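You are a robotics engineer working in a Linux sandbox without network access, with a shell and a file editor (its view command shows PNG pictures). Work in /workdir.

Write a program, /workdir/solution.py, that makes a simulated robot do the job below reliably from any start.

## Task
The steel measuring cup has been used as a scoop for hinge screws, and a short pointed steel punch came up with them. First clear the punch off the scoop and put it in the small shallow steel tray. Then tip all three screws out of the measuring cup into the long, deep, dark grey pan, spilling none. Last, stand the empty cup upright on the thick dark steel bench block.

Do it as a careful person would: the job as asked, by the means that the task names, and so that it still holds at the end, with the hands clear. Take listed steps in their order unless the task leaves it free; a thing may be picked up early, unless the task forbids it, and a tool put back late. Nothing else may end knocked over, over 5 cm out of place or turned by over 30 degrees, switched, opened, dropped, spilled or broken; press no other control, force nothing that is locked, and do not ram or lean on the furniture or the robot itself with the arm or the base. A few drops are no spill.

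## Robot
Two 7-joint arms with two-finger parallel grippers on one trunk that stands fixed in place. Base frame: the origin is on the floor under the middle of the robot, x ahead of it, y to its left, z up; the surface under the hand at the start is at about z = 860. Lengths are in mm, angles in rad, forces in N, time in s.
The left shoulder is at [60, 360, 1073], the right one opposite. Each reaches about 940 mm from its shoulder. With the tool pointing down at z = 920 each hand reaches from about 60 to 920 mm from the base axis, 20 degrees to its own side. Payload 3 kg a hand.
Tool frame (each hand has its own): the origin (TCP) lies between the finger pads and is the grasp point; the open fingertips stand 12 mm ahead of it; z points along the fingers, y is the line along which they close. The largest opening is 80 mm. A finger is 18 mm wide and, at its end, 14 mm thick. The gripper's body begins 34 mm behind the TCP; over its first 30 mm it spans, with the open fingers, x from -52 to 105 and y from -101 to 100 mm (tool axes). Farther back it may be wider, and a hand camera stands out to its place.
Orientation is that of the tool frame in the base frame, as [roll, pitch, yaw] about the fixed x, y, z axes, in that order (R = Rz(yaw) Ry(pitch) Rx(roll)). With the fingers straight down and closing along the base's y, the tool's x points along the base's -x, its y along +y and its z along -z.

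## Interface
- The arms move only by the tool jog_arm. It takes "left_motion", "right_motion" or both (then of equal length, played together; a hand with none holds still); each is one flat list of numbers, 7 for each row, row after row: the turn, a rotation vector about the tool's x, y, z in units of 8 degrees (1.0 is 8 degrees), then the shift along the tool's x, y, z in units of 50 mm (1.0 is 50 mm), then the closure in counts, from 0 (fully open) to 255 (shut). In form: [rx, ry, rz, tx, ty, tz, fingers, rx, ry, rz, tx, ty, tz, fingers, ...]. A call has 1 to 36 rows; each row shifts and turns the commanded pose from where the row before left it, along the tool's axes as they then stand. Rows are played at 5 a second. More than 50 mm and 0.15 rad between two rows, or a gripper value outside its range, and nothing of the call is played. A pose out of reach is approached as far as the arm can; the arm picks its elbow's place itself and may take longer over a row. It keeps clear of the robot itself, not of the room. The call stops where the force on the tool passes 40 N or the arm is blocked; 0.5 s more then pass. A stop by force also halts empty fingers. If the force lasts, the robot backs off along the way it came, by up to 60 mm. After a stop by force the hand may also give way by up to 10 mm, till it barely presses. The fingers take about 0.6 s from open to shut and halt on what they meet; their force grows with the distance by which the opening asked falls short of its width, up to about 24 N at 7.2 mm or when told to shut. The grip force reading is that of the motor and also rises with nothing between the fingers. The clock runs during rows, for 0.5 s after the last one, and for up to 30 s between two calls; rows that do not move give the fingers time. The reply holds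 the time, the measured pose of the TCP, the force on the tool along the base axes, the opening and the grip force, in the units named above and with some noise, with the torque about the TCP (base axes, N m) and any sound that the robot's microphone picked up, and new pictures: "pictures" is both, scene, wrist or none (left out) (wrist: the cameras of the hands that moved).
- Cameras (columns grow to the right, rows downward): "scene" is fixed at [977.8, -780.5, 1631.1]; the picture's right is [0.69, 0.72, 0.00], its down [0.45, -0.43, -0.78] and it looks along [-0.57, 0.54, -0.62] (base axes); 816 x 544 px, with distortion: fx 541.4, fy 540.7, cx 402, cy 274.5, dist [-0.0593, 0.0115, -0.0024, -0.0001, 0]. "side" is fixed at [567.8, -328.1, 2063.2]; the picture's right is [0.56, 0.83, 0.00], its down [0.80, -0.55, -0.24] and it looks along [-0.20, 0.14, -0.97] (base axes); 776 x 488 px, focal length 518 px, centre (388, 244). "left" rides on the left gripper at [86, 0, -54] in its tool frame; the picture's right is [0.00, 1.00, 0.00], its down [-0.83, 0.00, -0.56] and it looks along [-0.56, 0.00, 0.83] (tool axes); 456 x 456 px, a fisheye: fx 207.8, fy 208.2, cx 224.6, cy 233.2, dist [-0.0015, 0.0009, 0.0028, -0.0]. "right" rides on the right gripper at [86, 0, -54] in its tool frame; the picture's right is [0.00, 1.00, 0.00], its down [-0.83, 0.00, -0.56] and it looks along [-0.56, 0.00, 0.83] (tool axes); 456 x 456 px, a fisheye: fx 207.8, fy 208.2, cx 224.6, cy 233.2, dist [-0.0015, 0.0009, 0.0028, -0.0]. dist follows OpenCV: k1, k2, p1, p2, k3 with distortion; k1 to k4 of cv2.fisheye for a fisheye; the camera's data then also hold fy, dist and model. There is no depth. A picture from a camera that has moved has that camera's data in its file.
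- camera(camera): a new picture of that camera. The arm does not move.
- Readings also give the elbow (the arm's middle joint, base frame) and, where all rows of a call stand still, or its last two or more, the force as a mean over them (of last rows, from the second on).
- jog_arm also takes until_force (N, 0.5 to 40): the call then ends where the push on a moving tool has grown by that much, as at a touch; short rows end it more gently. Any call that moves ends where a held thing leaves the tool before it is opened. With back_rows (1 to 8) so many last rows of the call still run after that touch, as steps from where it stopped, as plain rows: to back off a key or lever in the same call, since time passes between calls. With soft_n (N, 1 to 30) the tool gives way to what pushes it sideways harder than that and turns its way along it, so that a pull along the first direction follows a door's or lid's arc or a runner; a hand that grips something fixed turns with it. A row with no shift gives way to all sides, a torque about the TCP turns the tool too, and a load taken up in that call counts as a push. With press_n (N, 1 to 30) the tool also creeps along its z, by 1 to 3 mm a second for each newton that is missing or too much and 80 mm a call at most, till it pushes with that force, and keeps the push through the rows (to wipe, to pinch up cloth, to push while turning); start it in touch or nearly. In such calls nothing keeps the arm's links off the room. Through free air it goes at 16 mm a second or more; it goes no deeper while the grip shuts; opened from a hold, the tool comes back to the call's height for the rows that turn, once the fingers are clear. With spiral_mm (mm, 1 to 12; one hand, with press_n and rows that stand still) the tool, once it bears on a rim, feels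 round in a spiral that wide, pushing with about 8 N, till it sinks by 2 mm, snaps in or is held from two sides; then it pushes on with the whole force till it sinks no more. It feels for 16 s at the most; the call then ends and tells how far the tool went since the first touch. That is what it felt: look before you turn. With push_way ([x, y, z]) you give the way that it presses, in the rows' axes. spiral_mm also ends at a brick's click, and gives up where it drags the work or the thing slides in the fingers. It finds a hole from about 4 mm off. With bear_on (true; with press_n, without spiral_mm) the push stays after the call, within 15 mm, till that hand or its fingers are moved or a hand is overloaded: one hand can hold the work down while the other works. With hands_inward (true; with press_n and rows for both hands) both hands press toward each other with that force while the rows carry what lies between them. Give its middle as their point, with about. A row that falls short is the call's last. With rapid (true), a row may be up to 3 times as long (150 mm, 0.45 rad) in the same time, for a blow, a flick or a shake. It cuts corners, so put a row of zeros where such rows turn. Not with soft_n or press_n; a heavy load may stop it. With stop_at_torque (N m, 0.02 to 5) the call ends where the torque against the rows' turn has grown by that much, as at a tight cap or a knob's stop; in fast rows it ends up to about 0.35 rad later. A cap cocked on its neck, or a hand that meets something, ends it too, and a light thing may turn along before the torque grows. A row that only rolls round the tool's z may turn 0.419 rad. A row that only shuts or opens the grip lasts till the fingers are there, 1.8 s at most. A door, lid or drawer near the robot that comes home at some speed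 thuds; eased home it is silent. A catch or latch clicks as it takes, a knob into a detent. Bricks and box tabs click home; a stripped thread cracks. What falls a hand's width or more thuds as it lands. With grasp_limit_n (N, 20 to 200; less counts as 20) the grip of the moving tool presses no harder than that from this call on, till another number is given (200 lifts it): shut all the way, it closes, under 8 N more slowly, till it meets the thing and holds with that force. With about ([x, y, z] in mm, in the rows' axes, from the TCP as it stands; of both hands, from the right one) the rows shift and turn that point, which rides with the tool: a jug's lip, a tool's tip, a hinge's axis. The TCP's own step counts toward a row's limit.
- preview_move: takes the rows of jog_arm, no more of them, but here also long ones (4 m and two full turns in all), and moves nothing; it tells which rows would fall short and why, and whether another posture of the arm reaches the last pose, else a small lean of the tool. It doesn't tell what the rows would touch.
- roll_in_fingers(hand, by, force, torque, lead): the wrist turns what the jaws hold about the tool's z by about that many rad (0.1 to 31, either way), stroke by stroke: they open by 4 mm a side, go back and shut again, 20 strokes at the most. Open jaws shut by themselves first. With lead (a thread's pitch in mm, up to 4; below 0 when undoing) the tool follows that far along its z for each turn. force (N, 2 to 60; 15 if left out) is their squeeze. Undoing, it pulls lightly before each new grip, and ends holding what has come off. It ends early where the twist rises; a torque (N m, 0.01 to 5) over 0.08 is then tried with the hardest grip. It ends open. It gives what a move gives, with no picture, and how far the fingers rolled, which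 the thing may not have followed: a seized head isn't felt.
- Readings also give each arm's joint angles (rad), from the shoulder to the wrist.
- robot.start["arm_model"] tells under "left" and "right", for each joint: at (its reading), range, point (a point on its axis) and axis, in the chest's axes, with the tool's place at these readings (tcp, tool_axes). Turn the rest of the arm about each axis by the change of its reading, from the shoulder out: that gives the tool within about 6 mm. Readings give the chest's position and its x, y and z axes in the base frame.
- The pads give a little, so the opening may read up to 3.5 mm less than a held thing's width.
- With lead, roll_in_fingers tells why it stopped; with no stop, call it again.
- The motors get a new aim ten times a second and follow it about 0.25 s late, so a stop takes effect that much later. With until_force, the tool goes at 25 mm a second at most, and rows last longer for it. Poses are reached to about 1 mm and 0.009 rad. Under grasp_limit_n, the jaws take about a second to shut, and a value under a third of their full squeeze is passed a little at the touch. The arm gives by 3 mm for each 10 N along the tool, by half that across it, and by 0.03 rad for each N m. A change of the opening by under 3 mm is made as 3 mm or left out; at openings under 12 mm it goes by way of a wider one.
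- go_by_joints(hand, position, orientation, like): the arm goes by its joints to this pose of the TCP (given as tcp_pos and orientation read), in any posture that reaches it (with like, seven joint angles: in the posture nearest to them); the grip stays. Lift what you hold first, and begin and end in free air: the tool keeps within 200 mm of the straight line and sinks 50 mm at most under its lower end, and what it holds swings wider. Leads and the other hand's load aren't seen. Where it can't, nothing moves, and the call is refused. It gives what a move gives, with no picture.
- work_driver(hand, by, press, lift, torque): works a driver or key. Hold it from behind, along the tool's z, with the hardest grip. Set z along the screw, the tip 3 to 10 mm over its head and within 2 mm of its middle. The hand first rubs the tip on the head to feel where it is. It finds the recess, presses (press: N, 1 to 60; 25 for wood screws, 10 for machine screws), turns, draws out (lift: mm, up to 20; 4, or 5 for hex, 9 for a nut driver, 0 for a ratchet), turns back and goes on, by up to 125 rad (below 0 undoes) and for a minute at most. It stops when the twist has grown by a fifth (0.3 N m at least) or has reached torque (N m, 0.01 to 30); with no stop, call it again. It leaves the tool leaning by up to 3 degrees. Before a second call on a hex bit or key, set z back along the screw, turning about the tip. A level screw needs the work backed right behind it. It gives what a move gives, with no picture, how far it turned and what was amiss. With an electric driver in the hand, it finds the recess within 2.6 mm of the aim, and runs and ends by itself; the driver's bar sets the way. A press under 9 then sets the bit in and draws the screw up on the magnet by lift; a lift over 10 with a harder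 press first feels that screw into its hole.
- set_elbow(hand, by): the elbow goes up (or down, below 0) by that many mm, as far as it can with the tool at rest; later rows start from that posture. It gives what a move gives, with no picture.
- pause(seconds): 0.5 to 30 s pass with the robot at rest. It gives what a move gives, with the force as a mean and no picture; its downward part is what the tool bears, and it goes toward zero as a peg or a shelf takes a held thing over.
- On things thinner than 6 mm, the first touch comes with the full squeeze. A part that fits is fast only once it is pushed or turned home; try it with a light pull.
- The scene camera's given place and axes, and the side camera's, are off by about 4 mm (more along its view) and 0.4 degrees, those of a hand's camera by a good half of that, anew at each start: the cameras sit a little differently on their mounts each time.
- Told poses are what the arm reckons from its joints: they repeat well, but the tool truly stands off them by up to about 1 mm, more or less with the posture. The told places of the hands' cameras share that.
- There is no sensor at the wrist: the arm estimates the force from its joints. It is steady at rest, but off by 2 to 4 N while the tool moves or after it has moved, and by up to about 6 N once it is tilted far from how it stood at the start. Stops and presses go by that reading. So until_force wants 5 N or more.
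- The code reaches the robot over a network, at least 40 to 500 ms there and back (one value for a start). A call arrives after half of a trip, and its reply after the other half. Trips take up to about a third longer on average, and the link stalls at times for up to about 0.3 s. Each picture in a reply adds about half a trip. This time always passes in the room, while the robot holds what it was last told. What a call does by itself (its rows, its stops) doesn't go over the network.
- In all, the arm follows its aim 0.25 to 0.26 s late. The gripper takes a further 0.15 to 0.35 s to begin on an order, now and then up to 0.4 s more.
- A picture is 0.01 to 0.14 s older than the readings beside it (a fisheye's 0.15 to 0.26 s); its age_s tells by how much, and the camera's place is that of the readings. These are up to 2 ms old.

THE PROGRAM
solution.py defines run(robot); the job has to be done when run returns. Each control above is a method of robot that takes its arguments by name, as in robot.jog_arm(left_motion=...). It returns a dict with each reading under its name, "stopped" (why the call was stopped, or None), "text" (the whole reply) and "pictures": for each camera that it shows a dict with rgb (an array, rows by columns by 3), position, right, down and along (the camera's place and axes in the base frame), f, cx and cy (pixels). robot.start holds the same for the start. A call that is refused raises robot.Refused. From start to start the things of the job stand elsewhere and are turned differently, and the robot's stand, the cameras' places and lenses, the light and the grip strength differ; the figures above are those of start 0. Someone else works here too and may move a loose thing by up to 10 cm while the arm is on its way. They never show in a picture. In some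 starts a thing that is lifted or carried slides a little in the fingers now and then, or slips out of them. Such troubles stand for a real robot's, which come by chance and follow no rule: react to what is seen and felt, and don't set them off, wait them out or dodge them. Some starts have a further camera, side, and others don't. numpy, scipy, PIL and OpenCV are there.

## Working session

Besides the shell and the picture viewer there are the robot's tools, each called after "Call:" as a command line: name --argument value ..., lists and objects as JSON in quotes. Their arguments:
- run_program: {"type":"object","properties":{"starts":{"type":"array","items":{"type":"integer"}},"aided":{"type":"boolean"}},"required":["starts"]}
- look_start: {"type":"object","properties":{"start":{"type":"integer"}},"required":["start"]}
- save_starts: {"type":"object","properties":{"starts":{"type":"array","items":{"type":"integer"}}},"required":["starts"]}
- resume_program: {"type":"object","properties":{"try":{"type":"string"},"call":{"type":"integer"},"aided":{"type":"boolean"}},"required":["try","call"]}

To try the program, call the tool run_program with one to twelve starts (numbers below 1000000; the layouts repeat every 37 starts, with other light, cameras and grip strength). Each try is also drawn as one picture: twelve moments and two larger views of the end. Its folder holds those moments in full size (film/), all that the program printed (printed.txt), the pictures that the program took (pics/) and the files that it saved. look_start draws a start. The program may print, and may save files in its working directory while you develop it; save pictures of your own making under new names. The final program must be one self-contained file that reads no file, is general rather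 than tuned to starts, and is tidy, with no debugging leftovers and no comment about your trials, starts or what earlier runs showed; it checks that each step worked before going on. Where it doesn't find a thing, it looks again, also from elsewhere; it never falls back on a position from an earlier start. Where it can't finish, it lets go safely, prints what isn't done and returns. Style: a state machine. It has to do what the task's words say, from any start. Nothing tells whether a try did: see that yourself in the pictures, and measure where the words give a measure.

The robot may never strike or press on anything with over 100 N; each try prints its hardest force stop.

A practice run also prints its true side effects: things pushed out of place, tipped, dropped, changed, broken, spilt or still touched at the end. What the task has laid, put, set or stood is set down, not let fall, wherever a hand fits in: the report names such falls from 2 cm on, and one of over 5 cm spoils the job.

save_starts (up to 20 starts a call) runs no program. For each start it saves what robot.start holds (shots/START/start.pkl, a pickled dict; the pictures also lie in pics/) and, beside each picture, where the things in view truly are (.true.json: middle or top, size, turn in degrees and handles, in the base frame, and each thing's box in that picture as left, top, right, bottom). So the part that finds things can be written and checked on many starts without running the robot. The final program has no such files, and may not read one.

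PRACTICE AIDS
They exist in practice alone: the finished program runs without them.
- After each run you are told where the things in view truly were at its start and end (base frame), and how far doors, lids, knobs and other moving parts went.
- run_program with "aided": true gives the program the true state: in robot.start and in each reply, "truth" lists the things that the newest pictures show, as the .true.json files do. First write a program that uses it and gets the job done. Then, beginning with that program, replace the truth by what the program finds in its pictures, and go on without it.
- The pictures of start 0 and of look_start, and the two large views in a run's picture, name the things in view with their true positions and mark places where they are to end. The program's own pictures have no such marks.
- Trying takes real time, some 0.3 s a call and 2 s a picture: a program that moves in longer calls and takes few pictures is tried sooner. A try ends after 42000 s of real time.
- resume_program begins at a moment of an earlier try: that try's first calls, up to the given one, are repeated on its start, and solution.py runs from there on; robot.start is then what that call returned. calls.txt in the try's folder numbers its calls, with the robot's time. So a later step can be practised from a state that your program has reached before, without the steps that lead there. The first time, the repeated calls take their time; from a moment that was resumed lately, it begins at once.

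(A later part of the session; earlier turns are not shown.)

View /tmp/m1.png

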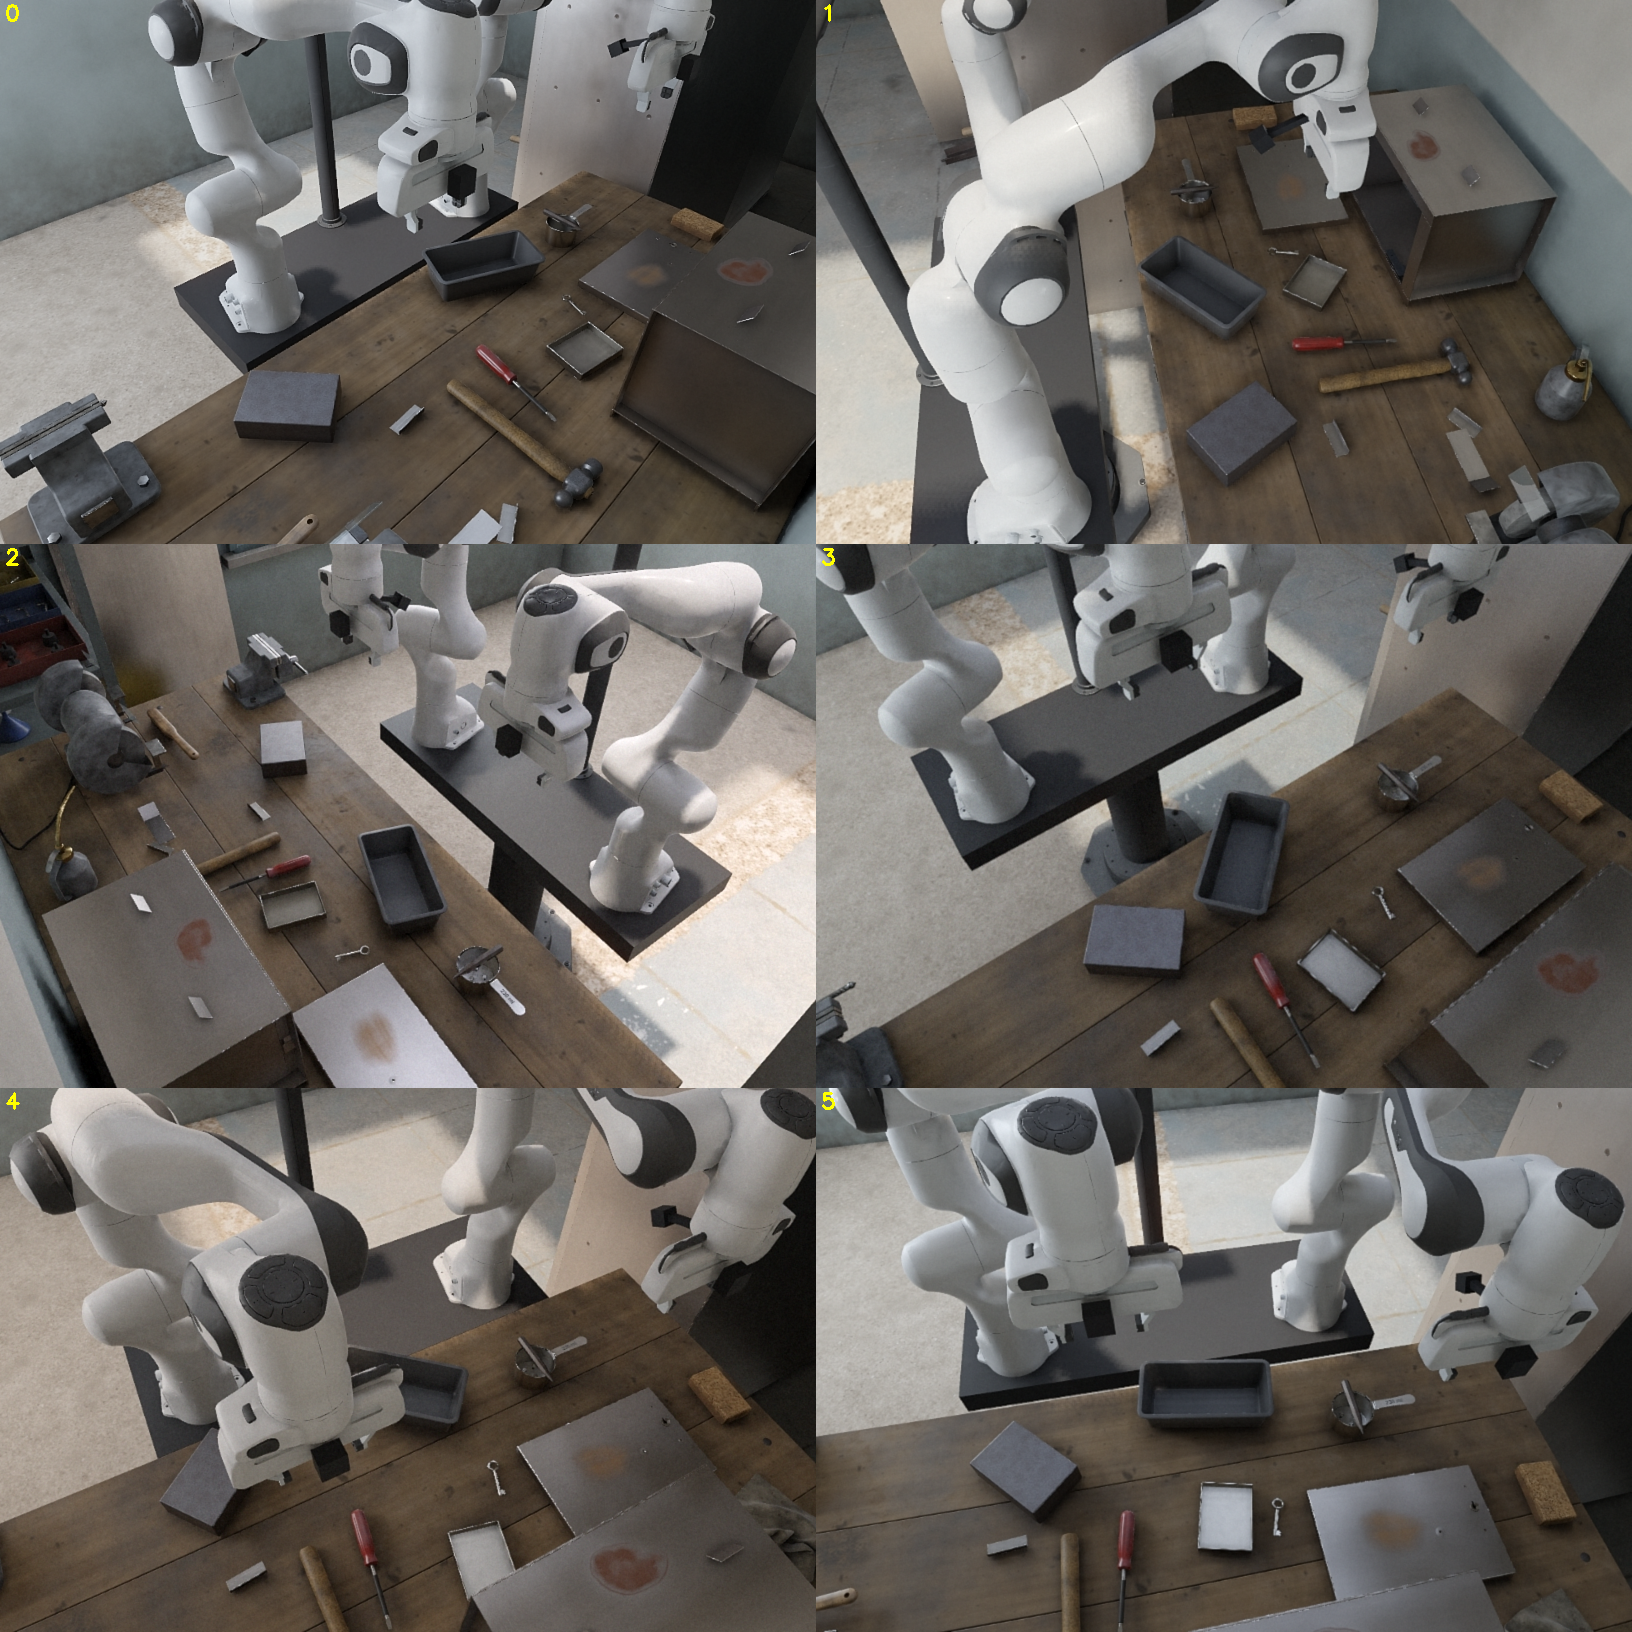

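View /tmp/m2.png

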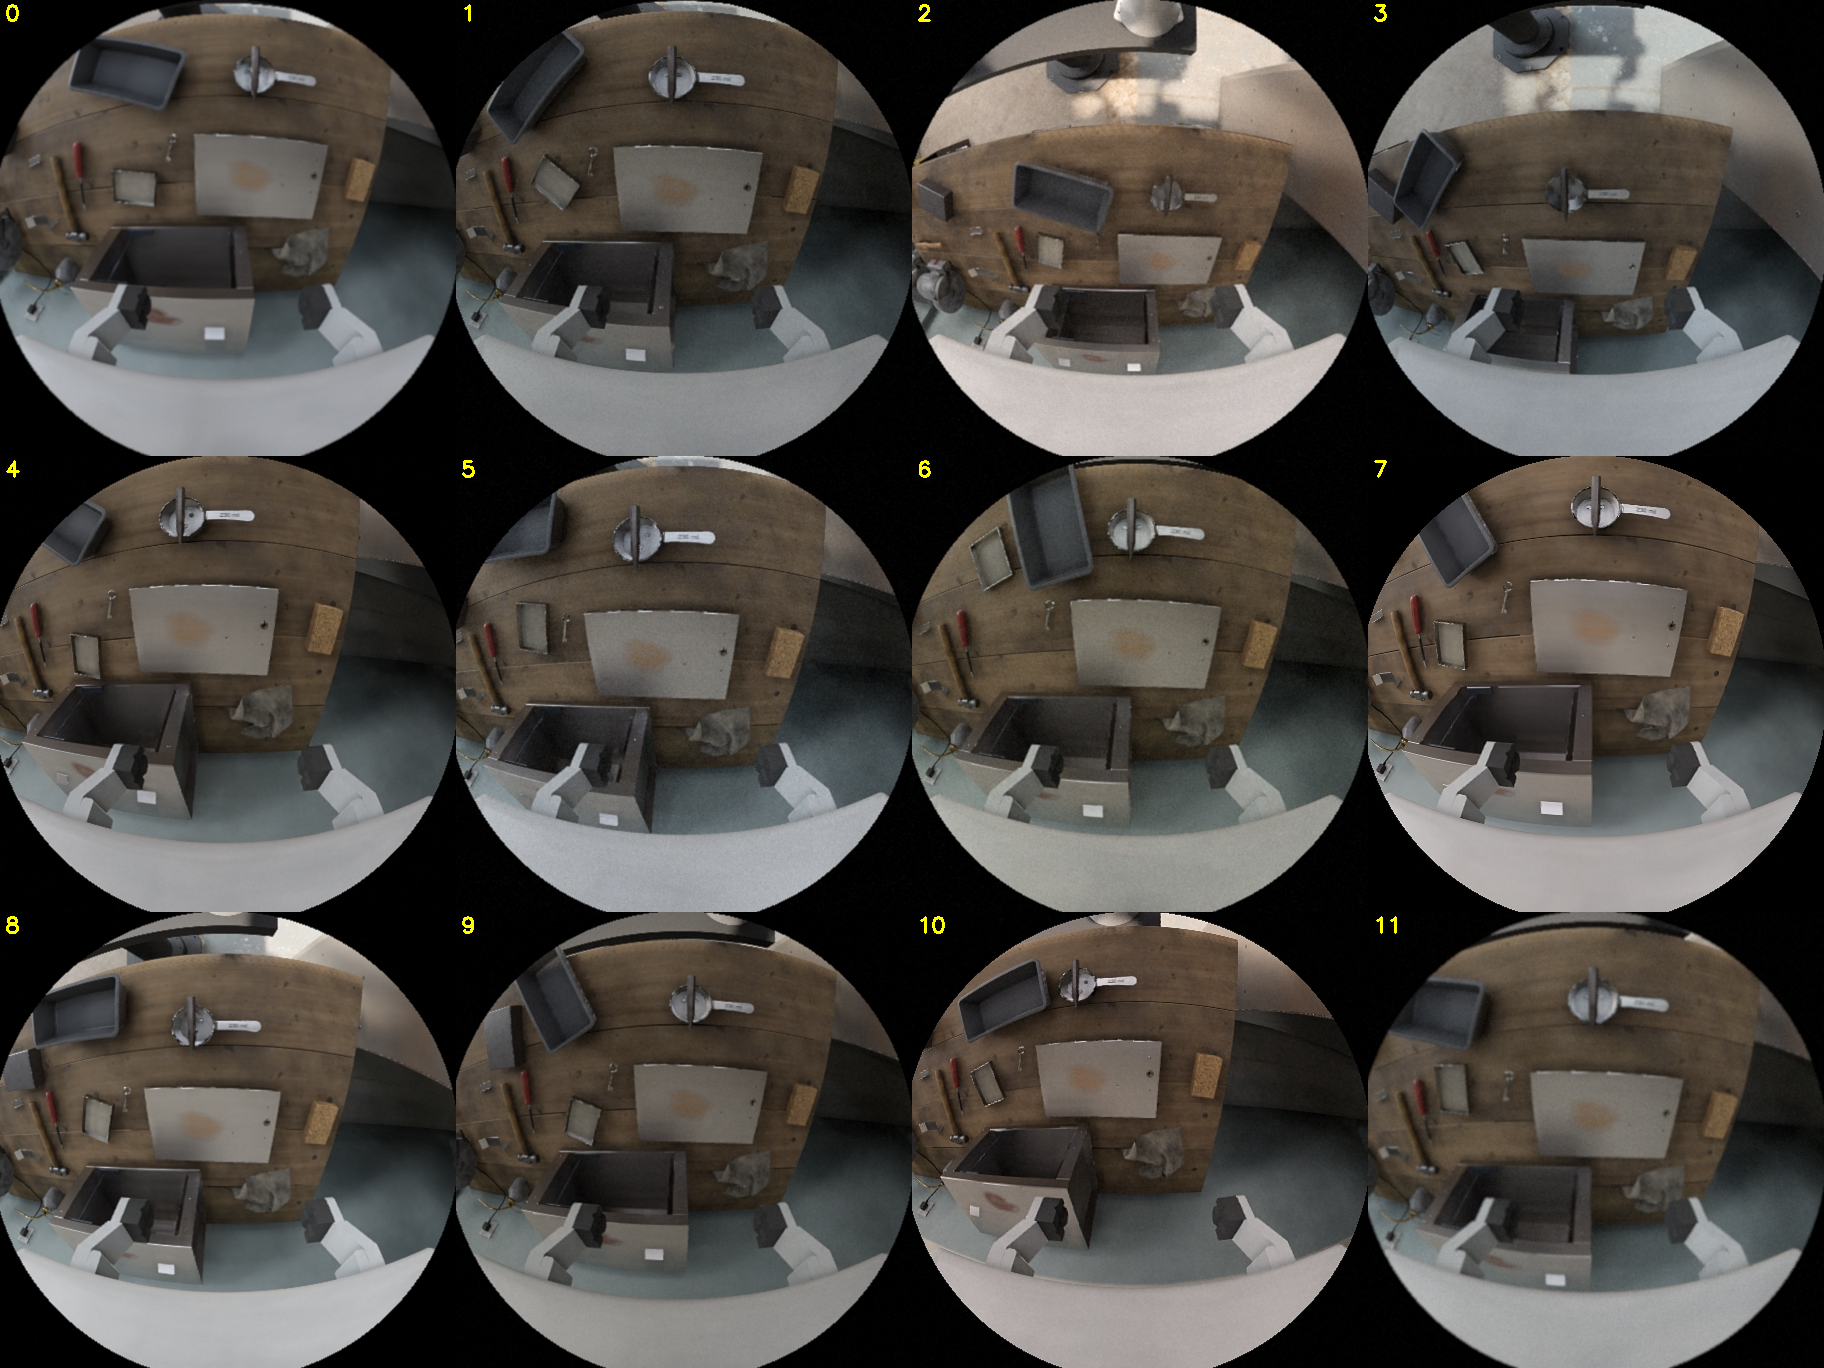

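```bash
cd /workdir; cat > dev/base.py <<'E'
import math, pickle, time
import numpy as np, cv2
from scipy.spatial.transform import Rotation as Rot

def rv(v): return Rot.from_rotvec(v).as_matrix()
def log(R): return Rot.from_matrix(R).as_rotvec()
def Rz(a): return rv([0,0,a])
DOWN=np.diag([-1.,1.,-1.])
D=math.radians

class Dev:
    def __init__(s,robot):
        s.r=robot; s.last=robot.start; s.grip={'left':0,'right':0}; s.truth={}
        s.note(robot.start)
    def note(s,rep):
        s.last={**s.last,**rep}
        if rep.get('truth'):
            tr=rep['truth']
            tr=tr['things'] if isinstance(tr,dict) else tr
            s.raw=tr
            for t in tr: s.truth[t['name']]=t
        return rep
    def pose(s,h):
        return np.array(s.last[h+'_tcp_pos'],float),Rot.from_euler('xyz',s.last[h+'_orientation']).as_matrix()
    def rows(s,h,way,step=40,turn=0.13,grip=None):
        p,R=s.pose(h); out=[]
        if grip is not None: s.grip[h]=grip
        for p1,R1 in way:
            p1=np.array(p1,float); w=log(R.T@R1)
            n=max(1,int(math.ceil(max(np.linalg.norm(p1-p)/step,np.linalg.norm(w)/turn))))
            d=(p1-p)/n
            for k in range(n):
                out.append([*(w/n/D(8)),*(R.T@d/50),s.grip[h]])
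                R=R@rv(w/n)
            p=p1
        return out
    def go(s,h,way,step=40,turn=0.13,grip=None,pictures='none',still=0,**kw):
        rows=s.rows(h,way,step,turn,grip)+[[0]*6+[s.grip[h]]]*still
        for k in range(0,len(rows),36):
            last=k+36>=len(rows)
            rep=s.note(s.r.jog_arm(**{h+'_motion':[float(v) for r in rows[k:k+36] for v in r]},pictures=pictures if last else 'none',**kw))
            if rep['stopped']:
                print('STOPPED',rep['stopped']); break
        p,R=s.pose(h)
        print(f"t={rep['time_s']:.1f} {h} err",np.round(p-way[-1][0],1),np.round(log(R@way[-1][1].T),3),'F',rep[h+'_ft_force'],'T',rep[h+'_wrist_torque'],'open',rep[h+'_opening'],rep[h+'_gripper_force'],'q',rep[h+'_joint angles'])
        return rep
    def fingers(s,h,mm,n=4,pictures='none',**kw):
        s.grip[h]=float(np.clip(255*(1-mm/80),0,255))
        rep=s.note(s.r.jog_arm(**{h+'_motion':[0,0,0,0,0,0,s.grip[h]]*n},pictures=pictures,**kw))
        print(f"t={rep['time_s']:.1f} {h} fingers",mm,'->',rep[h+'_opening'],rep[h+'_gripper_force'],'F',rep[h+'_ft_force'],rep['stopped'])
        return rep
    def cam(s,c):
        return s.note(s.r.camera(camera=c))
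    def aim(s,h,target,dist,az,el,pictures='wrist'):
        "camera looks at target from azimuth az (direction of view), elevation el"
        along=np.array([math.cos(az)*math.cos(el),math.sin(az)*math.cos(el),-math.sin(el)])
        right=np.array([-math.sin(az),math.cos(az),0]); down=np.cross(right,along)
        C=np.array([[0,1,0],[-0.8266,0,-0.5629],[-0.5629,0,0.8266]]).T
        R=np.array([right,down,along]).T@np.linalg.inv(C)
        R=Rot.from_matrix(R).as_matrix()
        p=np.array(target)-dist*along-R@np.array([86,0,-54.])
        return p,R
E
cat > dev/e1.py <<'E'
def run(robot):
    d=Dev(robot)
    print(type(robot),[a for a in dir(robot) if not a.startswith('_')])
    print(robot.start.get('truth'))
    T=d.truth
    pu=np.array(T['centre punch']['centre'])
    rep=d.go('left',[(pu+[30,0,170],DOWN)],pictures='wrist',still=2)
    print(rep['text']); print(rep.keys())
    d.go('left',[(pu+[30,0,80],DOWN)],pictures='wrist',still=2)
    d.go('left',[(pu+[70,30,40],DOWN)],pictures='wrist',still=2)
    d.go('left',[(pu+[0,0,40],DOWN)],pictures='wrist',still=2)
    d.go('left',[(pu+[-80,0,60],DOWN),(pu+[-80,0,-20],DOWN)],pictures='wrist',still=2)
    d.go('left',[(pu+[-80,0,60],DOWN),(pu+[0,30,60],Rz(D(-90))@DOWN)],pictures='wrist',still=2)
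    d.go('left',[(pu+[0,-40,40],Rz(D(-90))@DOWN)],pictures='wrist',still=2)
    d.go('left',[(pu+[0,0,100],Rz(D(90))@DOWN@rv([0,0,0.01]))],pictures='wrist',still=2)
    rep=d.cam('scene'); print(rep['text']); print(rep.keys())
    d.go('left',[(pu+[0,0,300],DOWN)])
    for n in ['screw tray','degreasing pan','steel bench block']:
        c=np.array(T[n]['centre'])
        d.go('right',[([c[0],c[1],1120],DOWN)],pictures='wrist',still=2)
        d.go('right',[([c[0],c[1],T[n]['foot_top_z'][1]+70],DOWN)],pictures='wrist',still=2)
        d.go('right',[([c[0],c[1],1120],DOWN)])
    print(robot.preview_move(right_motion=[0,0,0,-10,0,0,0])['text'])
    print(robot.preview_move(right_motion=[0,0,0,-1,0,0,0]))
E
cat dev/base.py dev/e1.py > solution.py
```

```text
(no output)
```

Call:
run_program --starts '[0]' --aided true

```text
start 0: the program ran to its end; ended at 45 s after 21 calls; force stops 0; side effects: none; picture: runs/003_start0/film.png
truly, at the start (base frame, mm): centre punch middle [451.0, 249.0, 918.0], turned -91.0 degrees; screw tray middle [701.0, -41.0, 869.0], turned -100.0 degrees; measuring cup middle [450.0, 292.0, 886.0], turned 90.0 degrees; degreasing pan middle [415.0, -12.0, 895.0], turned -114.0 degrees; steel bench block middle [429.0, -535.0, 885.0], turned 44.0 degrees; left fixing tab middle [922.0, 170.0, 1125.0], turned to 50.0 degrees (shut 0.0, open 60.0); screwdriver middle [657.0, -206.0, 872.0], turned -10.0 degrees; steel offcut middle [575.0, -397.0, 866.0], turned -85.0 degrees; locker box door stop middle [833.0, 208.0, 985.0], turned to 40.0 degrees (shut -45.0, open 60.0); locker box door panel middle [685.0, 276.0, 870.0], turned -92.0 degrees; right fixing tab middle [922.0, -60.0, 1125.0], turned to 50.0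 degrees (shut 0.0, open 60.0); spare locker key middle [610.0, 65.0, 862.0], turned -20.0 degrees; locker box hinge middle [834.0, -55.0, 985.0], turned to 0.0 degrees (shut 0.0, open 95.0)
truly, at the end (base frame, mm): centre punch middle [451.0, 249.0, 918.0], turned -91.0 degrees; screw tray middle [701.0, -41.0, 869.0], turned -100.0 degrees; measuring cup middle [450.0, 292.0, 886.0], turned 90.0 degrees; degreasing pan middle [415.0, -12.0, 895.0], turned -114.0 degrees; hinge screw middle [440.0, 238.0, 870.0], turned -90.0 degrees; hinge screw middle [462.0, 250.0, 870.0], turned -90.0 degrees; steel bench block middle [429.0, -535.0, 885.0], turned 44.0 degrees; steel offcut middle [575.0, -397.0, 866.0], turned -85.0 degrees; vice jaw middle [300.0, -850.0, 930.0], slid to 0.0 (shut 0.0, open 80.0); wire brush middle [635.0, -760.0, 880.0], turned -86.0 degrees; locker box door panel middle [685.0, 276.0, 870.0], turned -92.0 degrees; spare locker key middle [610.0, 65.0, 862.0], turned -20.0 degrees; vice screw bar middle [225.0, -850.0, 906.0], turned to 0.0 degrees (shut 0.0, open 200.0); bent end of the strip middle [790.0, -540.0, 871.0], turned to 35.0 degrees (shut 0.0, open 60.0); kinked steel strip middle [790.0, -478.0, 862.0], turned -90.0 degrees; locker box door stop middle [833.0, 208.0, 985.0], turned to 40.0 degrees (shut -45.0, open 60.0)
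truly, parts that move: left fixing tab turns from 0 (shut) to 60 (open) degrees: 50 at the start, 50 to 50 on the way, 50 at the end; locker box door stop turns from -45 (shut) to 60 (open) degrees: 40 at the start, 40 to 40 on the way, 40 at the end; right fixing tab turns from 0 (shut) to 60 (open) degrees: 50 at the start, 50 to 50 on the way, 50 at the end; locker box hinge turns from 0 (shut) to 95 (open) degrees: 0 at the start, 0 to 0 on the way, 0 at the end; left bench drawer slides from 0 (shut) to 320 (open) mm: 0 at the start, 0 to 0 on the way, 0 at the end; middle bench drawer slides from 0 (shut) to 320 (open) mm: 0 at the start, 0 to 0 on the way, 0 at the end; locker box door lock barrel turns from 0 (shut) to 360 (open) degrees: -0 at the start, -0 to -0 on the way, -0 at the end; vice jaw slides from 0 (shut) to 80 (open) mm: 0 at the start, 0 to 0 on the way, 0 at the end
.0, 918.0], 'size': [15.0, 114.0, 15.0], 'yaw': -91.0, 'tilt': 2, 'foot_top_z': [909.0, 927.0]}, {'name': 'screw tray', 'centre': [701.0, -41.0, 869.0], 'size': [120.0, 90.0, 18.0], 'yaw': -100.0, 'tilt': 0, 'foot_top_z': [860.0, 878.0]}, {'name': 'measuring cup', 'centre': [450.0, 292.0, 886.0], 'size': [165.0, 78.0, 52.0], 'yaw': 90.0, 'tilt': 0, 'foot_top_z': [860.0, 912.0], 'handles': [[450.0, 341.0, 910.0]]}, {'name': 'degreasing pan', 'centre': [415.0, -12.0, 895.0], 'size': [250.0, 130.0, 70.0], 'yaw': -114.0, 'tilt': 0, 'foot_top_z': [860.0, 930.0]}, {'name': 'hinge screw', 'centre': [440.0, 238.0, 870.0], 'size': [9.0, 9.0, 12.0], 'yaw': -90.0, 'tilt': 0, 'foot_top_z': [864.0, 876.0]}, {'name': 'hinge screw', 'centre': [462.0, 250.0, 870.0], 'size': [9.0, 9.0, 12.0], 'yaw': -90.0, 'tilt': 0, 'foot_top_z': [864.0, 876.0]}, {'name': 'steel bench block', 'centre': [429.0, -535.0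, 885.0], 'size': [160.0, 110.0, 50.0], 'yaw': 44.0, 'tilt': 0, 'foot_top_z': [860.0, 910.0]}, {'name': 'steel offcut', 'centre': [575.0, -397.0, 866.0], 'size': [66.0, 22.0, 12.0], 'yaw': -85.0, 'tilt': 0, 'foot_top_z': [860.0, 872.0]}, {'name': 'vice jaw', 'centre': [300.0, -850.0, 930.0], 'moves': 'slides', 'axis': [-1.0, 0.0, 0.0], 'now': 0.0, 'shut_open': [0.0, 80.0]}, {'name': 'wire brush', 'centre': [635.0, -760.0, 880.0], 'size': [266.0, 30.0, 40.0], 'yaw': -86.0, 'tilt': 0, 'foot_top_z': [860.0, 900.0], 'handles': [[630.0, -684.0, 893.0]]}, {'name': 'locker box door panel', 'centre': [685.0, 276.0, 870.0], 'size': [307.0, 20.0, 201.0], 'yaw': -92.0, 'tilt': 90, 'foot_top_z': [860.0, 880.0]}, {'name': 'spare locker key', 'centre': [610.0, 65.0, 862.0], 'size': [68.0, 22.0, 4.0], 'yaw': -20.0, 'tilt': 0, 'foot_top_z': [860.0, 864.0]}, {'name': 'vice screw bar', 'centre': [225.0, -850.0, 906.0], 'handles': [[223.0, -850.0, 906.0]], 'moves': 'turns', 'axis': [-1.0, 0.0, 0.0], 'pivot': [241.0, -850.0, 906.0], 'now': 0.0, 'shut_open': [0.0, 200.0]}, {'name': 'bent end of the strip', 'centre': [790.0, -540.0, 871.0], 'moves': 'turns', 'axis': [-1.0, 0.0, 0.0], 'pivot': [790.0, -525.0, 861.0], 'now': 35.0, 'shut_open': [0.0, 60.0]}, {'name': 'kinked steel strip', 'centre': [790.0, -478.0, 862.0], 'size': [95.0, 40.0, 2.0], 'yaw': -90.0, 'tilt': 1, 'foot_top_z': [860.0, 863.0]}, {'name': 'locker box door stop', 'centre': [833.0, 208.0, 985.0], 'moves': 'turns', 'axis': [0.0, 0.0, -1.0], 'pivot': [838.0, 214.0, 882.0], 'now': 40.0, 'shut_open': [-45.0, 60.0]}], 'pictures': {}}
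```

```bash
cd /workdir; ls runs/003_start0 runs/003_start0/pics; cut -c1-900 runs/003_start0/printed.txt | head -80; cat runs/003_start0/calls.txt | cut -c1-200 | head
```

```text
runs/003_start0:
calls.txt
film
film.png
pics
printed.txt
solution.py

runs/003_start0/pics:
000_left.json
000_left.png
000_right.json
000_right.png
000_scene.json
000_scene.png
000_side.json
000_side.png
001_left.json
001_left.png
002_left.json
002_left.png
003_left.json
003_left.png
005_left.json
005_left.png
006_left.json
006_left.png
007_left.json
007_left.png
009_left.json
009_left.png
010_left.json
010_left.png
012_scene.json
012_scene.png
014_right.json
014_right.png
016_right.json
016_right.png
018_right.json
018_right.png
020_right.json
020_right.png
022_right.json
022_right.png
024_right.json
024_right.png
<class '__main__.Robot'> ['Refused', 'start']
[{'name': 'centre punch', 'centre': [451.0, 249.0, 918.0], 'size': [15.0, 114.0, 15.0], 'yaw': -91.0, 'tilt': 2, 'foot_top_z': [909.0, 927.0]}, {'name': 'screw tray', 'centre': [701.0, -41.0, 869.0], 'size': [120.0, 90.0, 18.0], 'yaw': -100.0, 'tilt': 0, 'foot_top_z': [860.0, 878.0]}, {'name': 'measuring cup', 'centre': [450.0, 292.0, 886.0], 'size': [165.0, 78.0, 52.0], 'yaw': 90.0, 'tilt': 0, 'foot_top_z': [860.0, 912.0], 'handles': [[450.0, 341.0, 910.0]]}, {'name': 'degreasing pan', 'centre': [415.0, -12.0, 895.0], 'size': [250.0, 130.0, 70.0], 'yaw': -114.0, 'tilt': 0, 'foot_top_z': [860.0, 930.0]}, {'name': 'steel bench block', 'centre': [429.0, -535.0, 885.0], 'size': [160.0, 110.0, 50.0], 'yaw': 44.0, 'tilt': 0, 'foot_top_z': [860.0, 910.0]}, {'name': 'left fixing tab', 'centre': [922.0, 170.0, 1125.0], 'moves': 'turns', 'axis': [0.0, -1.0, 0.0], 'pivot': [915.0, 170.0, 1115.0], 
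t=2.5 left err [ 0.2  0.1 -0.2] [-0.001 -0.002 -0.002] F [2.0, -0.7, 2.0] T [0.03, 0.17, -0.08] open 79.9 0.0 q [0.185, -0.353, 0.068, 2.402, 0.026, 1.093, 0.236]
time_s: 2.5
left_tcp_pos: [481.2, 249.1, 1087.8]
left_orientation: [-3.141, 0.002, 3.14]
left_ft_force: [2.0, -0.7, 2.0]
left_mean force: [1.72, -0.61, 1.47]
left_wrist_torque: [0.03, 0.17, -0.08]
left_opening: 79.9
left_gripper_force: 0.0
left_joint angles: [0.185, -0.353, 0.068, 2.402, 0.026, 1.093, 0.236]
left_elbow: [27.9, 359.9, 1398.1]
right_tcp_pos: [527.2, -291.1, 1216.3]
right_orientation: [3.141, 0.0, -3.141]
right_ft_force: [-0.9, 1.7, -1.0]
right_mean force: [-1.0, 1.55, -0.88]
right_wrist_torque: [-0.14, -0.03, -0.01]
right_opening: 79.9
right_gripper_force: 0.1
right_joint angles: [0.059, -0.281, 0.075, 2.002, 0.021, 1.419, 0.129]
right_elbow: [51.1, -354.0, 1399.0]
left joints allow a turn about the tool's z of: [4.712, -1.92]
chest position: [-0.2, 0.0, 1073.2]
chest axes: [[1.0, 0.0, 0.0], [0.0, 1.0, 0.0], [0.0, 0.0, 1.0]]
dict_keys(['stopped', 'text', 'time_s', 'left_tcp_pos', 'left_orientation', 'left_ft_force', 'left_mean force', 'left_wrist_torque', 'left_opening', 'left_gripper_force', 'left_joint angles', 'left_elbow', 'right_tcp_pos', 'right_orientation', 'right_ft_force', 'right_mean force', 'right_wrist_torque', 'right_opening', 'right_gripper_force', 'right_joint angles', 'right_elbow', "left joints allow a turn about the tool's z of", 'chest position', 'chest axes', 'truth', 'pictures'])
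t=4.2 left err [-0.2  0.1  0.2] [-0.001  0.    -0.002] F [0.8, 0.0, 1.7] T [-0.15, 0.33, -0.1] open 79.9 0.0 q [0.182, -0.239, 0.077, 2.538, 0.023, 0.841, 0.239]
t=5.8 left err [-0.1  1.1 -0.4] [-0.001  0.    -0.002] F [-1.2, 0.6, 2.6] T [-0.08, -0.12, -0.22] open 79.9 0.0 q [0.14, -0.068, 0.031, 2.475, 0.003, 0.735, 0.169]
t=7.3 left err [-0.2 -0.9 -0.4] [-0.001 -0.002 -0.002] F [0.3, 0.1, 2.4] T [-0.05, 0.16, -0.09] open 79.9 0.1 q [0.192, -0.246, 0.091, 2.669, 0.033, 0.717, 0.255]
t=9.5 left err [-0.5 -0.3  0.5] [0.    0.002 0.009] F [0.8, 0.1, 0.9] T [-0.1, 0.14, -0.11] open 79.9 0.0 q [0.232, -0.318, 0.134, 2.939, 0.084, 0.518, 0.295]
t=13.6 left err [ 0.9 -0.4  0.6] [ 0.002  0.004 -0.003] F [-0.4, -0.6, 1.7] T [-0.03, 0.06, -0.07] open 79.9 0.1 q [0.443, -0.316, -0.246, 2.662, -0.106, 0.792, -1.288]
t=15.2 left err [ 0.1 -0.4 -0.1] [-0.002 -0.002  0.   ] F [1.1, 1.1, 1.2] T [-0.22, 0.18, -0.3] open 79.9 0.0 q [0.522, -0.209, -0.157, 2.628, -0.049, 0.719, -1.166]
t=21.3 left err [-0.3  0.5  0.4] [0.003 0.002 0.003] F [0.0, -1.3, 1.9] T [0.11, -0.06, -0.19] open 79.9 0.0 q [0.084, -0.367, 0.192, 2.597, 0.082, 0.911, 1.775]
taken
dict_keys(['stopped', 'text', 'taken', 'truth', 'pictures'])
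t=25.1 left err [-0.6  0.   0.4] [-0.002 -0.003  0.   ] F [0.4, 0.3, 1.1] T [0.03, 0.05, -0.16] open 79.9 0.2 q [0.344, -0.485, -0.052, 2.18, -0.024, 1.442, 0.3]
t=27.7 right err [ 0.3  0.1 -0.2] [ 0.001 -0.    -0.002] F [-2.3, 1.5, -0.3] T [-0.1, -0.11, -0.1] open 79.9 0.0 q [0.305, 0.564, 0.234, 1.155, -0.126, 1.435, 0.522]
t=29.9 right err [-0.6  0.2 -0.1] [0.001 0.    0.001] F [-1.0, 1.6, -0.6] T [-0.25, -0.22, 0.01] open 79.9 0.1 q [0.298, 0.648, 0.209, 1.463, -0.147, 1.047, 0.541]
t=31.6 right err [-0.5 -0.2  0.2] [0.001 0.    0.001] F [-0.7, -0.3, -0.7] T [-0.09, 0.19, 0.06] open 79.9 0.1 q [0.314, 0.559, 0.22, 1.161, -0.117, 1.433, 0.517]
t=34.3 right err [ 0.6  0.4 -0.7] [0.001 0.    0.001] F [-2.2, 0.1, -0.5] T [-0.08, -0.14, -0.02] open 79.9 0.1 q [0.405, -0.195, 0.349, 2.15, 0.072, 1.175, 0.719]
t=36.1 right err [ 0.2 -0.2  0.8] [0.001 0.    0.001] F [-0.4, 1.0, -0.7] T [-0.02, 0.03, 0.09] open 79.9 0.0 q [0.401, -0.066, 0.372, 2.335, 0.031, 0.866, 0.752]
t=37.4 right err [-0.7 -0.1  0. ] [ 0.002 -0.    -0.002] F [-0.6, 0.7, -1.4] T [-0.03, -0.13, -0.13] open 79.9 0.0 q [0.4, -0.201, 0.353, 2.154, 0.075, 1.176, 0.717]
t=41.3 right err [0.5 1.1 1.4] [-0.006 -0.001  0.002] F [0.0, 0.9, -0.4] T [-0.13, -0.06, -0.02] open 79.9 0.1 q [0.002, -0.504, -0.382, 2.407, -0.201, 1.211, -0.269]
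t=43.2 right err [ 0.4 -0.6  0.4] [-0.    -0.004  0.002] F [0.4, 0.8, -0.8] T [-0.15, 0.1, -0.04] open 79.9 0.1 q [0.003, -0.318, -0.457, 2.635, -0.19, 0.798, -0.302]
t=44.8 right err [ 0.3  0.4 -0.2] [0.    0.003 0.   ] F [-1.2, 0.1, -0.9] T [0.07, 0.04, -0.01] open 79.9 0.1 q [0.014, -0.503, -0.396, 2.405, -0.201, 1.215, -0.267]
right hand would fall short: row 1 (row 1: the arm is stretched; short by 130.0 mm and 0.0 rad; no clear posture reaches the last pose from here)
{'stopped': None, 'text': 'every row is in reach', 'every row is in reach': '', 'truth': [{'name': 'centre punch', 'centre': [451.0, 249.0, 918.0], 'size': [15.0, 114.0, 15.0], 'yaw': -91.0, 'tilt': 2, 'foot_top_z': [909.0, 927.0]}, {'name': 'screw tray', 'centre': [701.0, -41.0, 869.0], 'size': [120.0, 90.0, 18.0], 'yaw': -100.0, 'tilt': 0, 'foot_top_z': [860.0, 878.0]}, {'name': 'measuring cup', 'centre': [450.0, 292.0, 886.0], 'size': [165.0, 78.0, 52.0], 'yaw': 90.0, 'tilt': 0, 'foot_top_z': [860.0, 912.0], 'handles': [[450.0, 341.0, 910.0]]}, {'name': 'degreasing pan', 'centre': [415.0, -12.0, 895.0], 'size': [250.0, 130.0, 70.0], 'yaw': -114.0, 'tilt': 0, 'foot_top_z': [860.0, 930.0]}, {'name': 'hinge screw', 'centre': [440.0, 238.0, 870.0], 'size': [9.0, 9.0, 12.0], 'yaw': -90.0, 'tilt': 0, 'foot_top_z': [864.0, 876.0]}, {'name': 'hinge screw', 'centre': [462.0, 250.0, 870.0], 'si
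1 2.5 s jog_arm
2 4.2 s jog_arm
3 5.8 s jog_arm
4 7.3 s jog_arm
5 9.5 s jog_arm
6 13.6 s jog_arm
7 15.2 s jog_arm
8 21.3 s jog_arm
9 21.6 s camera
10 25.1 s jog_arm
```

```bash
cd /workdir; cat > dev/tile.py <<'E'
import sys,cv2,numpy as np
out,cols,sc=sys.argv[1],int(sys.argv[2]),float(sys.argv[3])
ims=[]
for f in sys.argv[4:]:
    im=cv2.imread(f); im=cv2.resize(im,None,fx=sc,fy=sc,interpolation=cv2.INTER_AREA if sc<1 else cv2.INTER_CUBIC)
    cv2.putText(im,f.split('/')[-1][:-4],(5,15),0,0.5,(0,255,255),1); ims.append(im)
h=max(i.shape[0] for i in ims); w=max(i.shape[1] for i in ims)
ims=[np.pad(i,((0,h-i.shape[0]),(0,w-i.shape[1]),(0,0))) for i in ims]
while len(ims)%cols: ims.append(np.zeros_like(ims[0]))
cv2.imwrite(out,np.vstack([np.hstack(ims[k:k+cols]) for k in range(0,len(ims),cols)]))
E
P=runs/003_start0/pics; python3 dev/tile.py /tmp/a.png 3 1.4 $P/00[2356]_left.png $P/007_left.png $P/010_left.png; python3 dev/tile.py /tmp/b.png 3 1.1 $P/0[12]*_right.png
```

```text
(no output)
```

View /tmp/a.png

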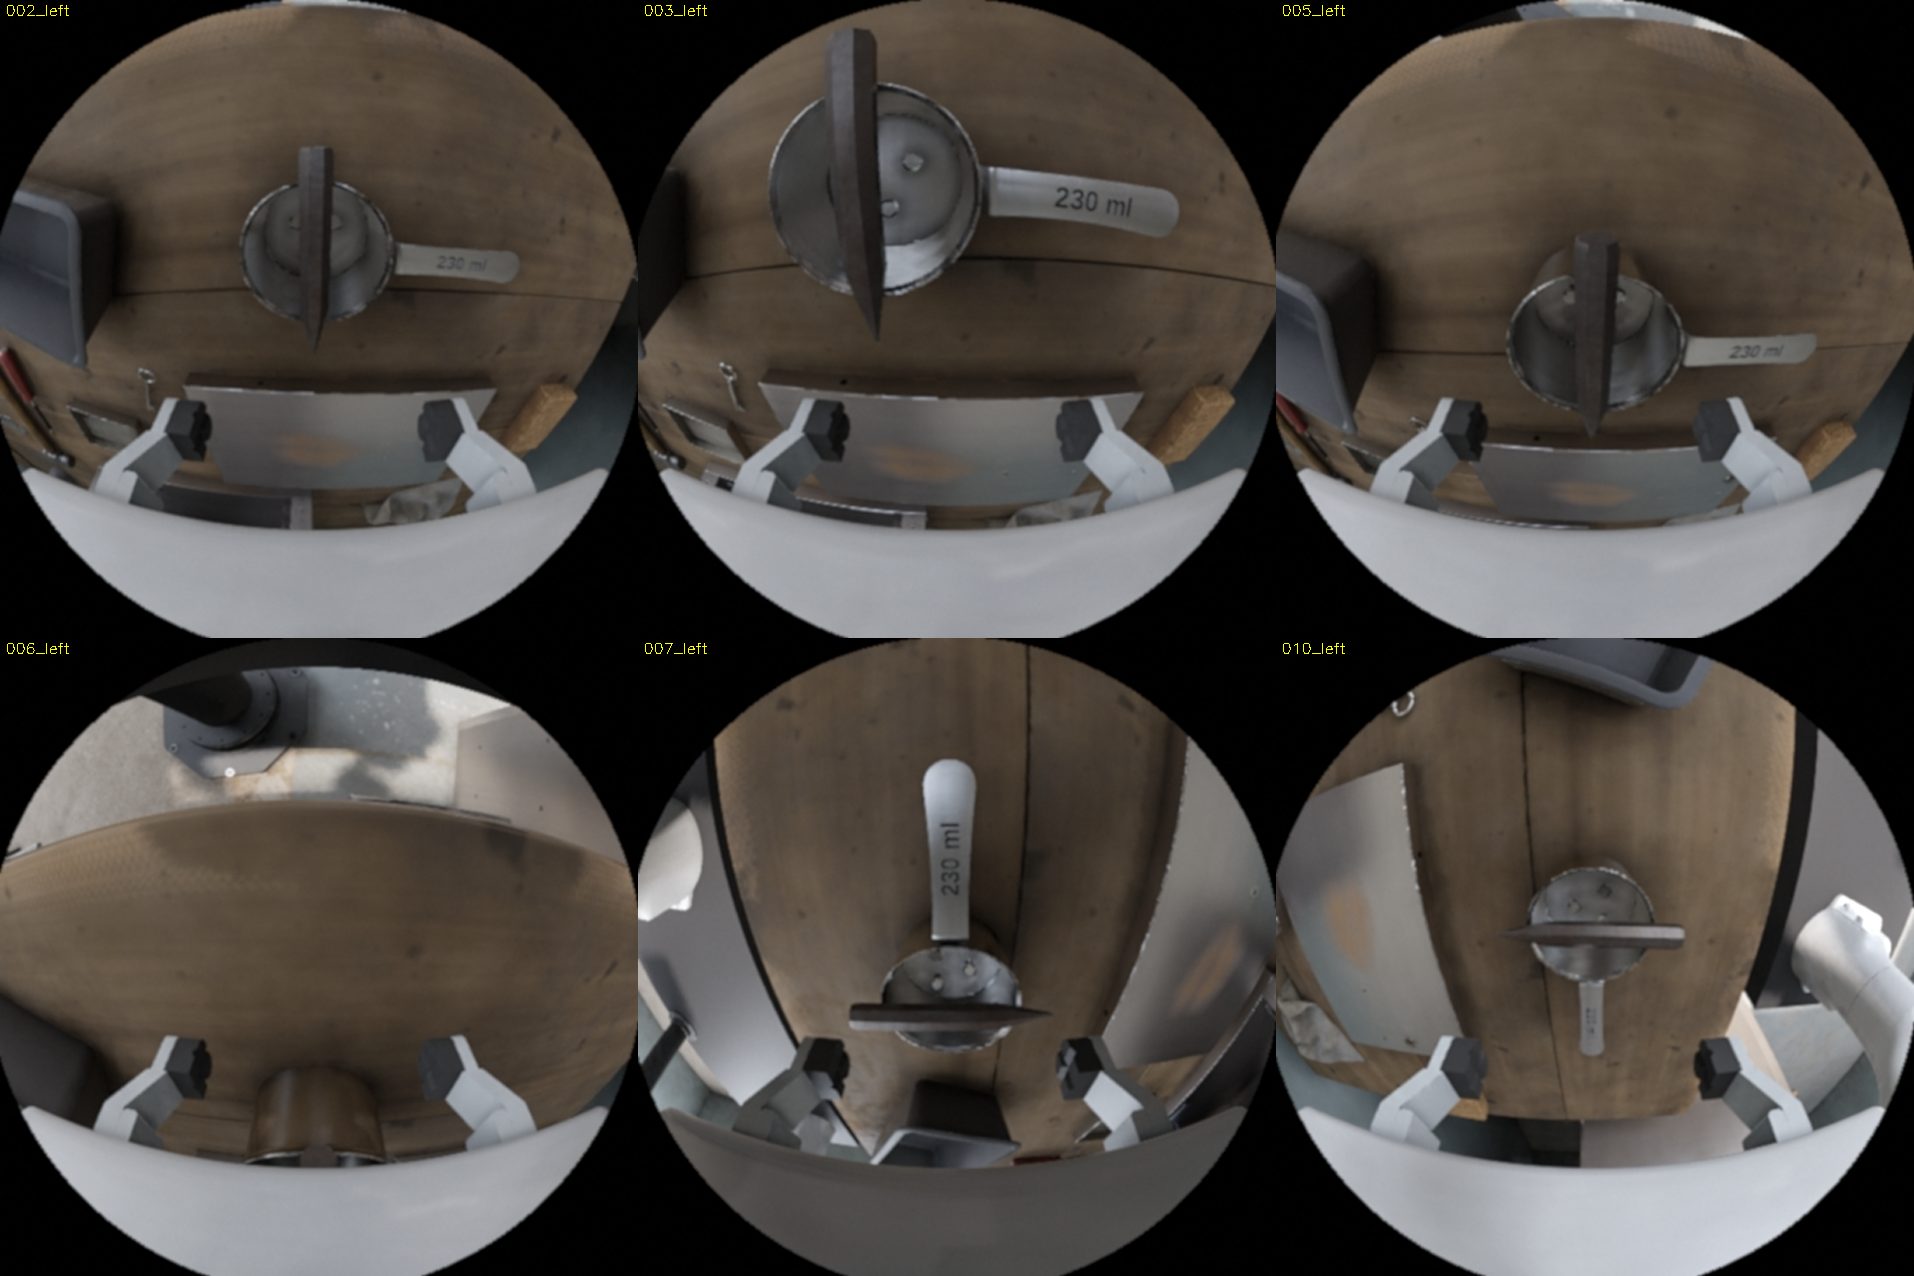

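View /tmp/b.png

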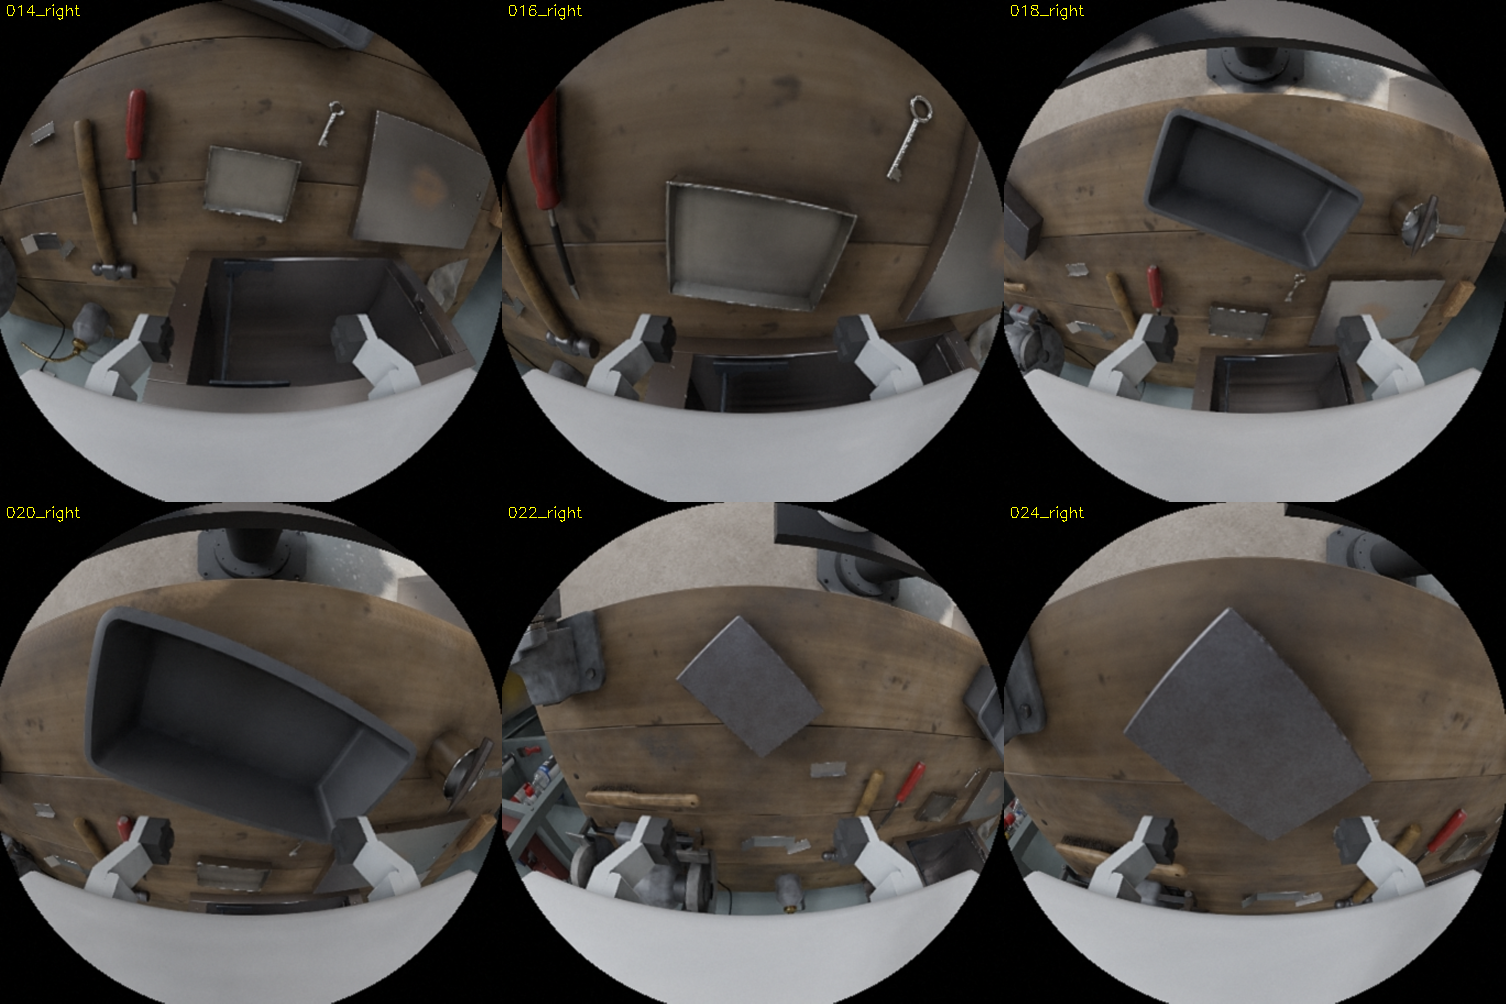

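```bash
cd /workdir; cat > dev/cam.py <<'E'
import json,cv2,numpy as np,pickle,glob
def load(f):
    f=f[:-4] if f.endswith('.png') else f
    p=json.load(open(f+'.json'))
    for k in ['position','right','down','along','dist']:
        if k in p: p[k]=np.array(p[k],float)
    p['rgb']=cv2.imread(f+'.png')[:,:,::-1].copy()
    return p
def project(p,X):
    X=np.asarray(X,float)-p['position']
    x,y,z=X@p['right'],X@p['down'],X@p['along']
    if p.get('model')=='fisheye':
        r=np.hypot(x,y)+1e-9; t=np.arctan2(r,z); k=p['dist']; t2=t*t
        s=t*(1+t2*(k[0]+t2*(k[1]+t2*(k[2]+t2*k[3]))))/r
        u,v=x*s,y*s
    else:
        u,v=x/z,y/z
        if 'dist' in p:
            k1,k2,p1,p2,k3=p['dist']; r2=u*u+v*v; g=1+r2*(k1+r2*(k2+r2*k3))
            u,v=u*g+2*p1*u*v+p2*(r2+2*u*u),v*g+p1*(r2+2*v*v)+2*p2*u*v
    return np.stack([u*p['f']+p['cx'],v*p.get('fy',p['f'])+p['cy']],-1)
def ortho(p,c,half,z,res):
    "image rows = x (down), cols = y"
    hx,hy=(half,half) if np.isscalar(half) else half
    xs=np.arange(-hx,hx+1e-6,res)+c[0]; ys=np.arange(-hy,hy+1e-6,res)+c[1]
    X=np.stack([*np.meshgrid(xs,ys,indexing='ij'),np.full((len(xs),len(ys)),z)],-1)
    uv=project(p,X).astype(np.float32)
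    return cv2.remap(p['rgb'],uv[...,0],uv[...,1],cv2.INTER_CUBIC)
def grid(im,res,step=10):
    im=im.copy(); h,w=im.shape[:2]
    for k in range(-50,51):
        i=int(round((h-1)/2+k*step/res)); j=int(round((w-1)/2+k*step/res))
        col=(255,255,0) if k%5==0 else (0,255,255)
        if 0<=i<h: im[i,::6]=col
        if 0<=j<w: im[::6,j]=col
    return im
E
python3 - <<'E'
import sys; sys.path.insert(0,'dev')
from cam import *
P='runs/003_start0/pics/'
ims=[]
for n,z in [('003',912),('002',912),('007',910),('003',919)]:
    p=load(P+n+'_left'); print(p['position'])
    ims.append(grid(ortho(p,(450,290),(70,100),z,0.25),0.25))
cv2.imwrite('/tmp/a.png',np.vstack([np.hstack(ims[:2]),np.hstack(ims[2:])])[:,:,::-1])
E
```

```text
[ 436.8  279.9 1011.8]
[ 396.9  249.3 1052.3]
[ 454.1  364.2 1033. ]
[ 436.8  279.9 1011.8]
```

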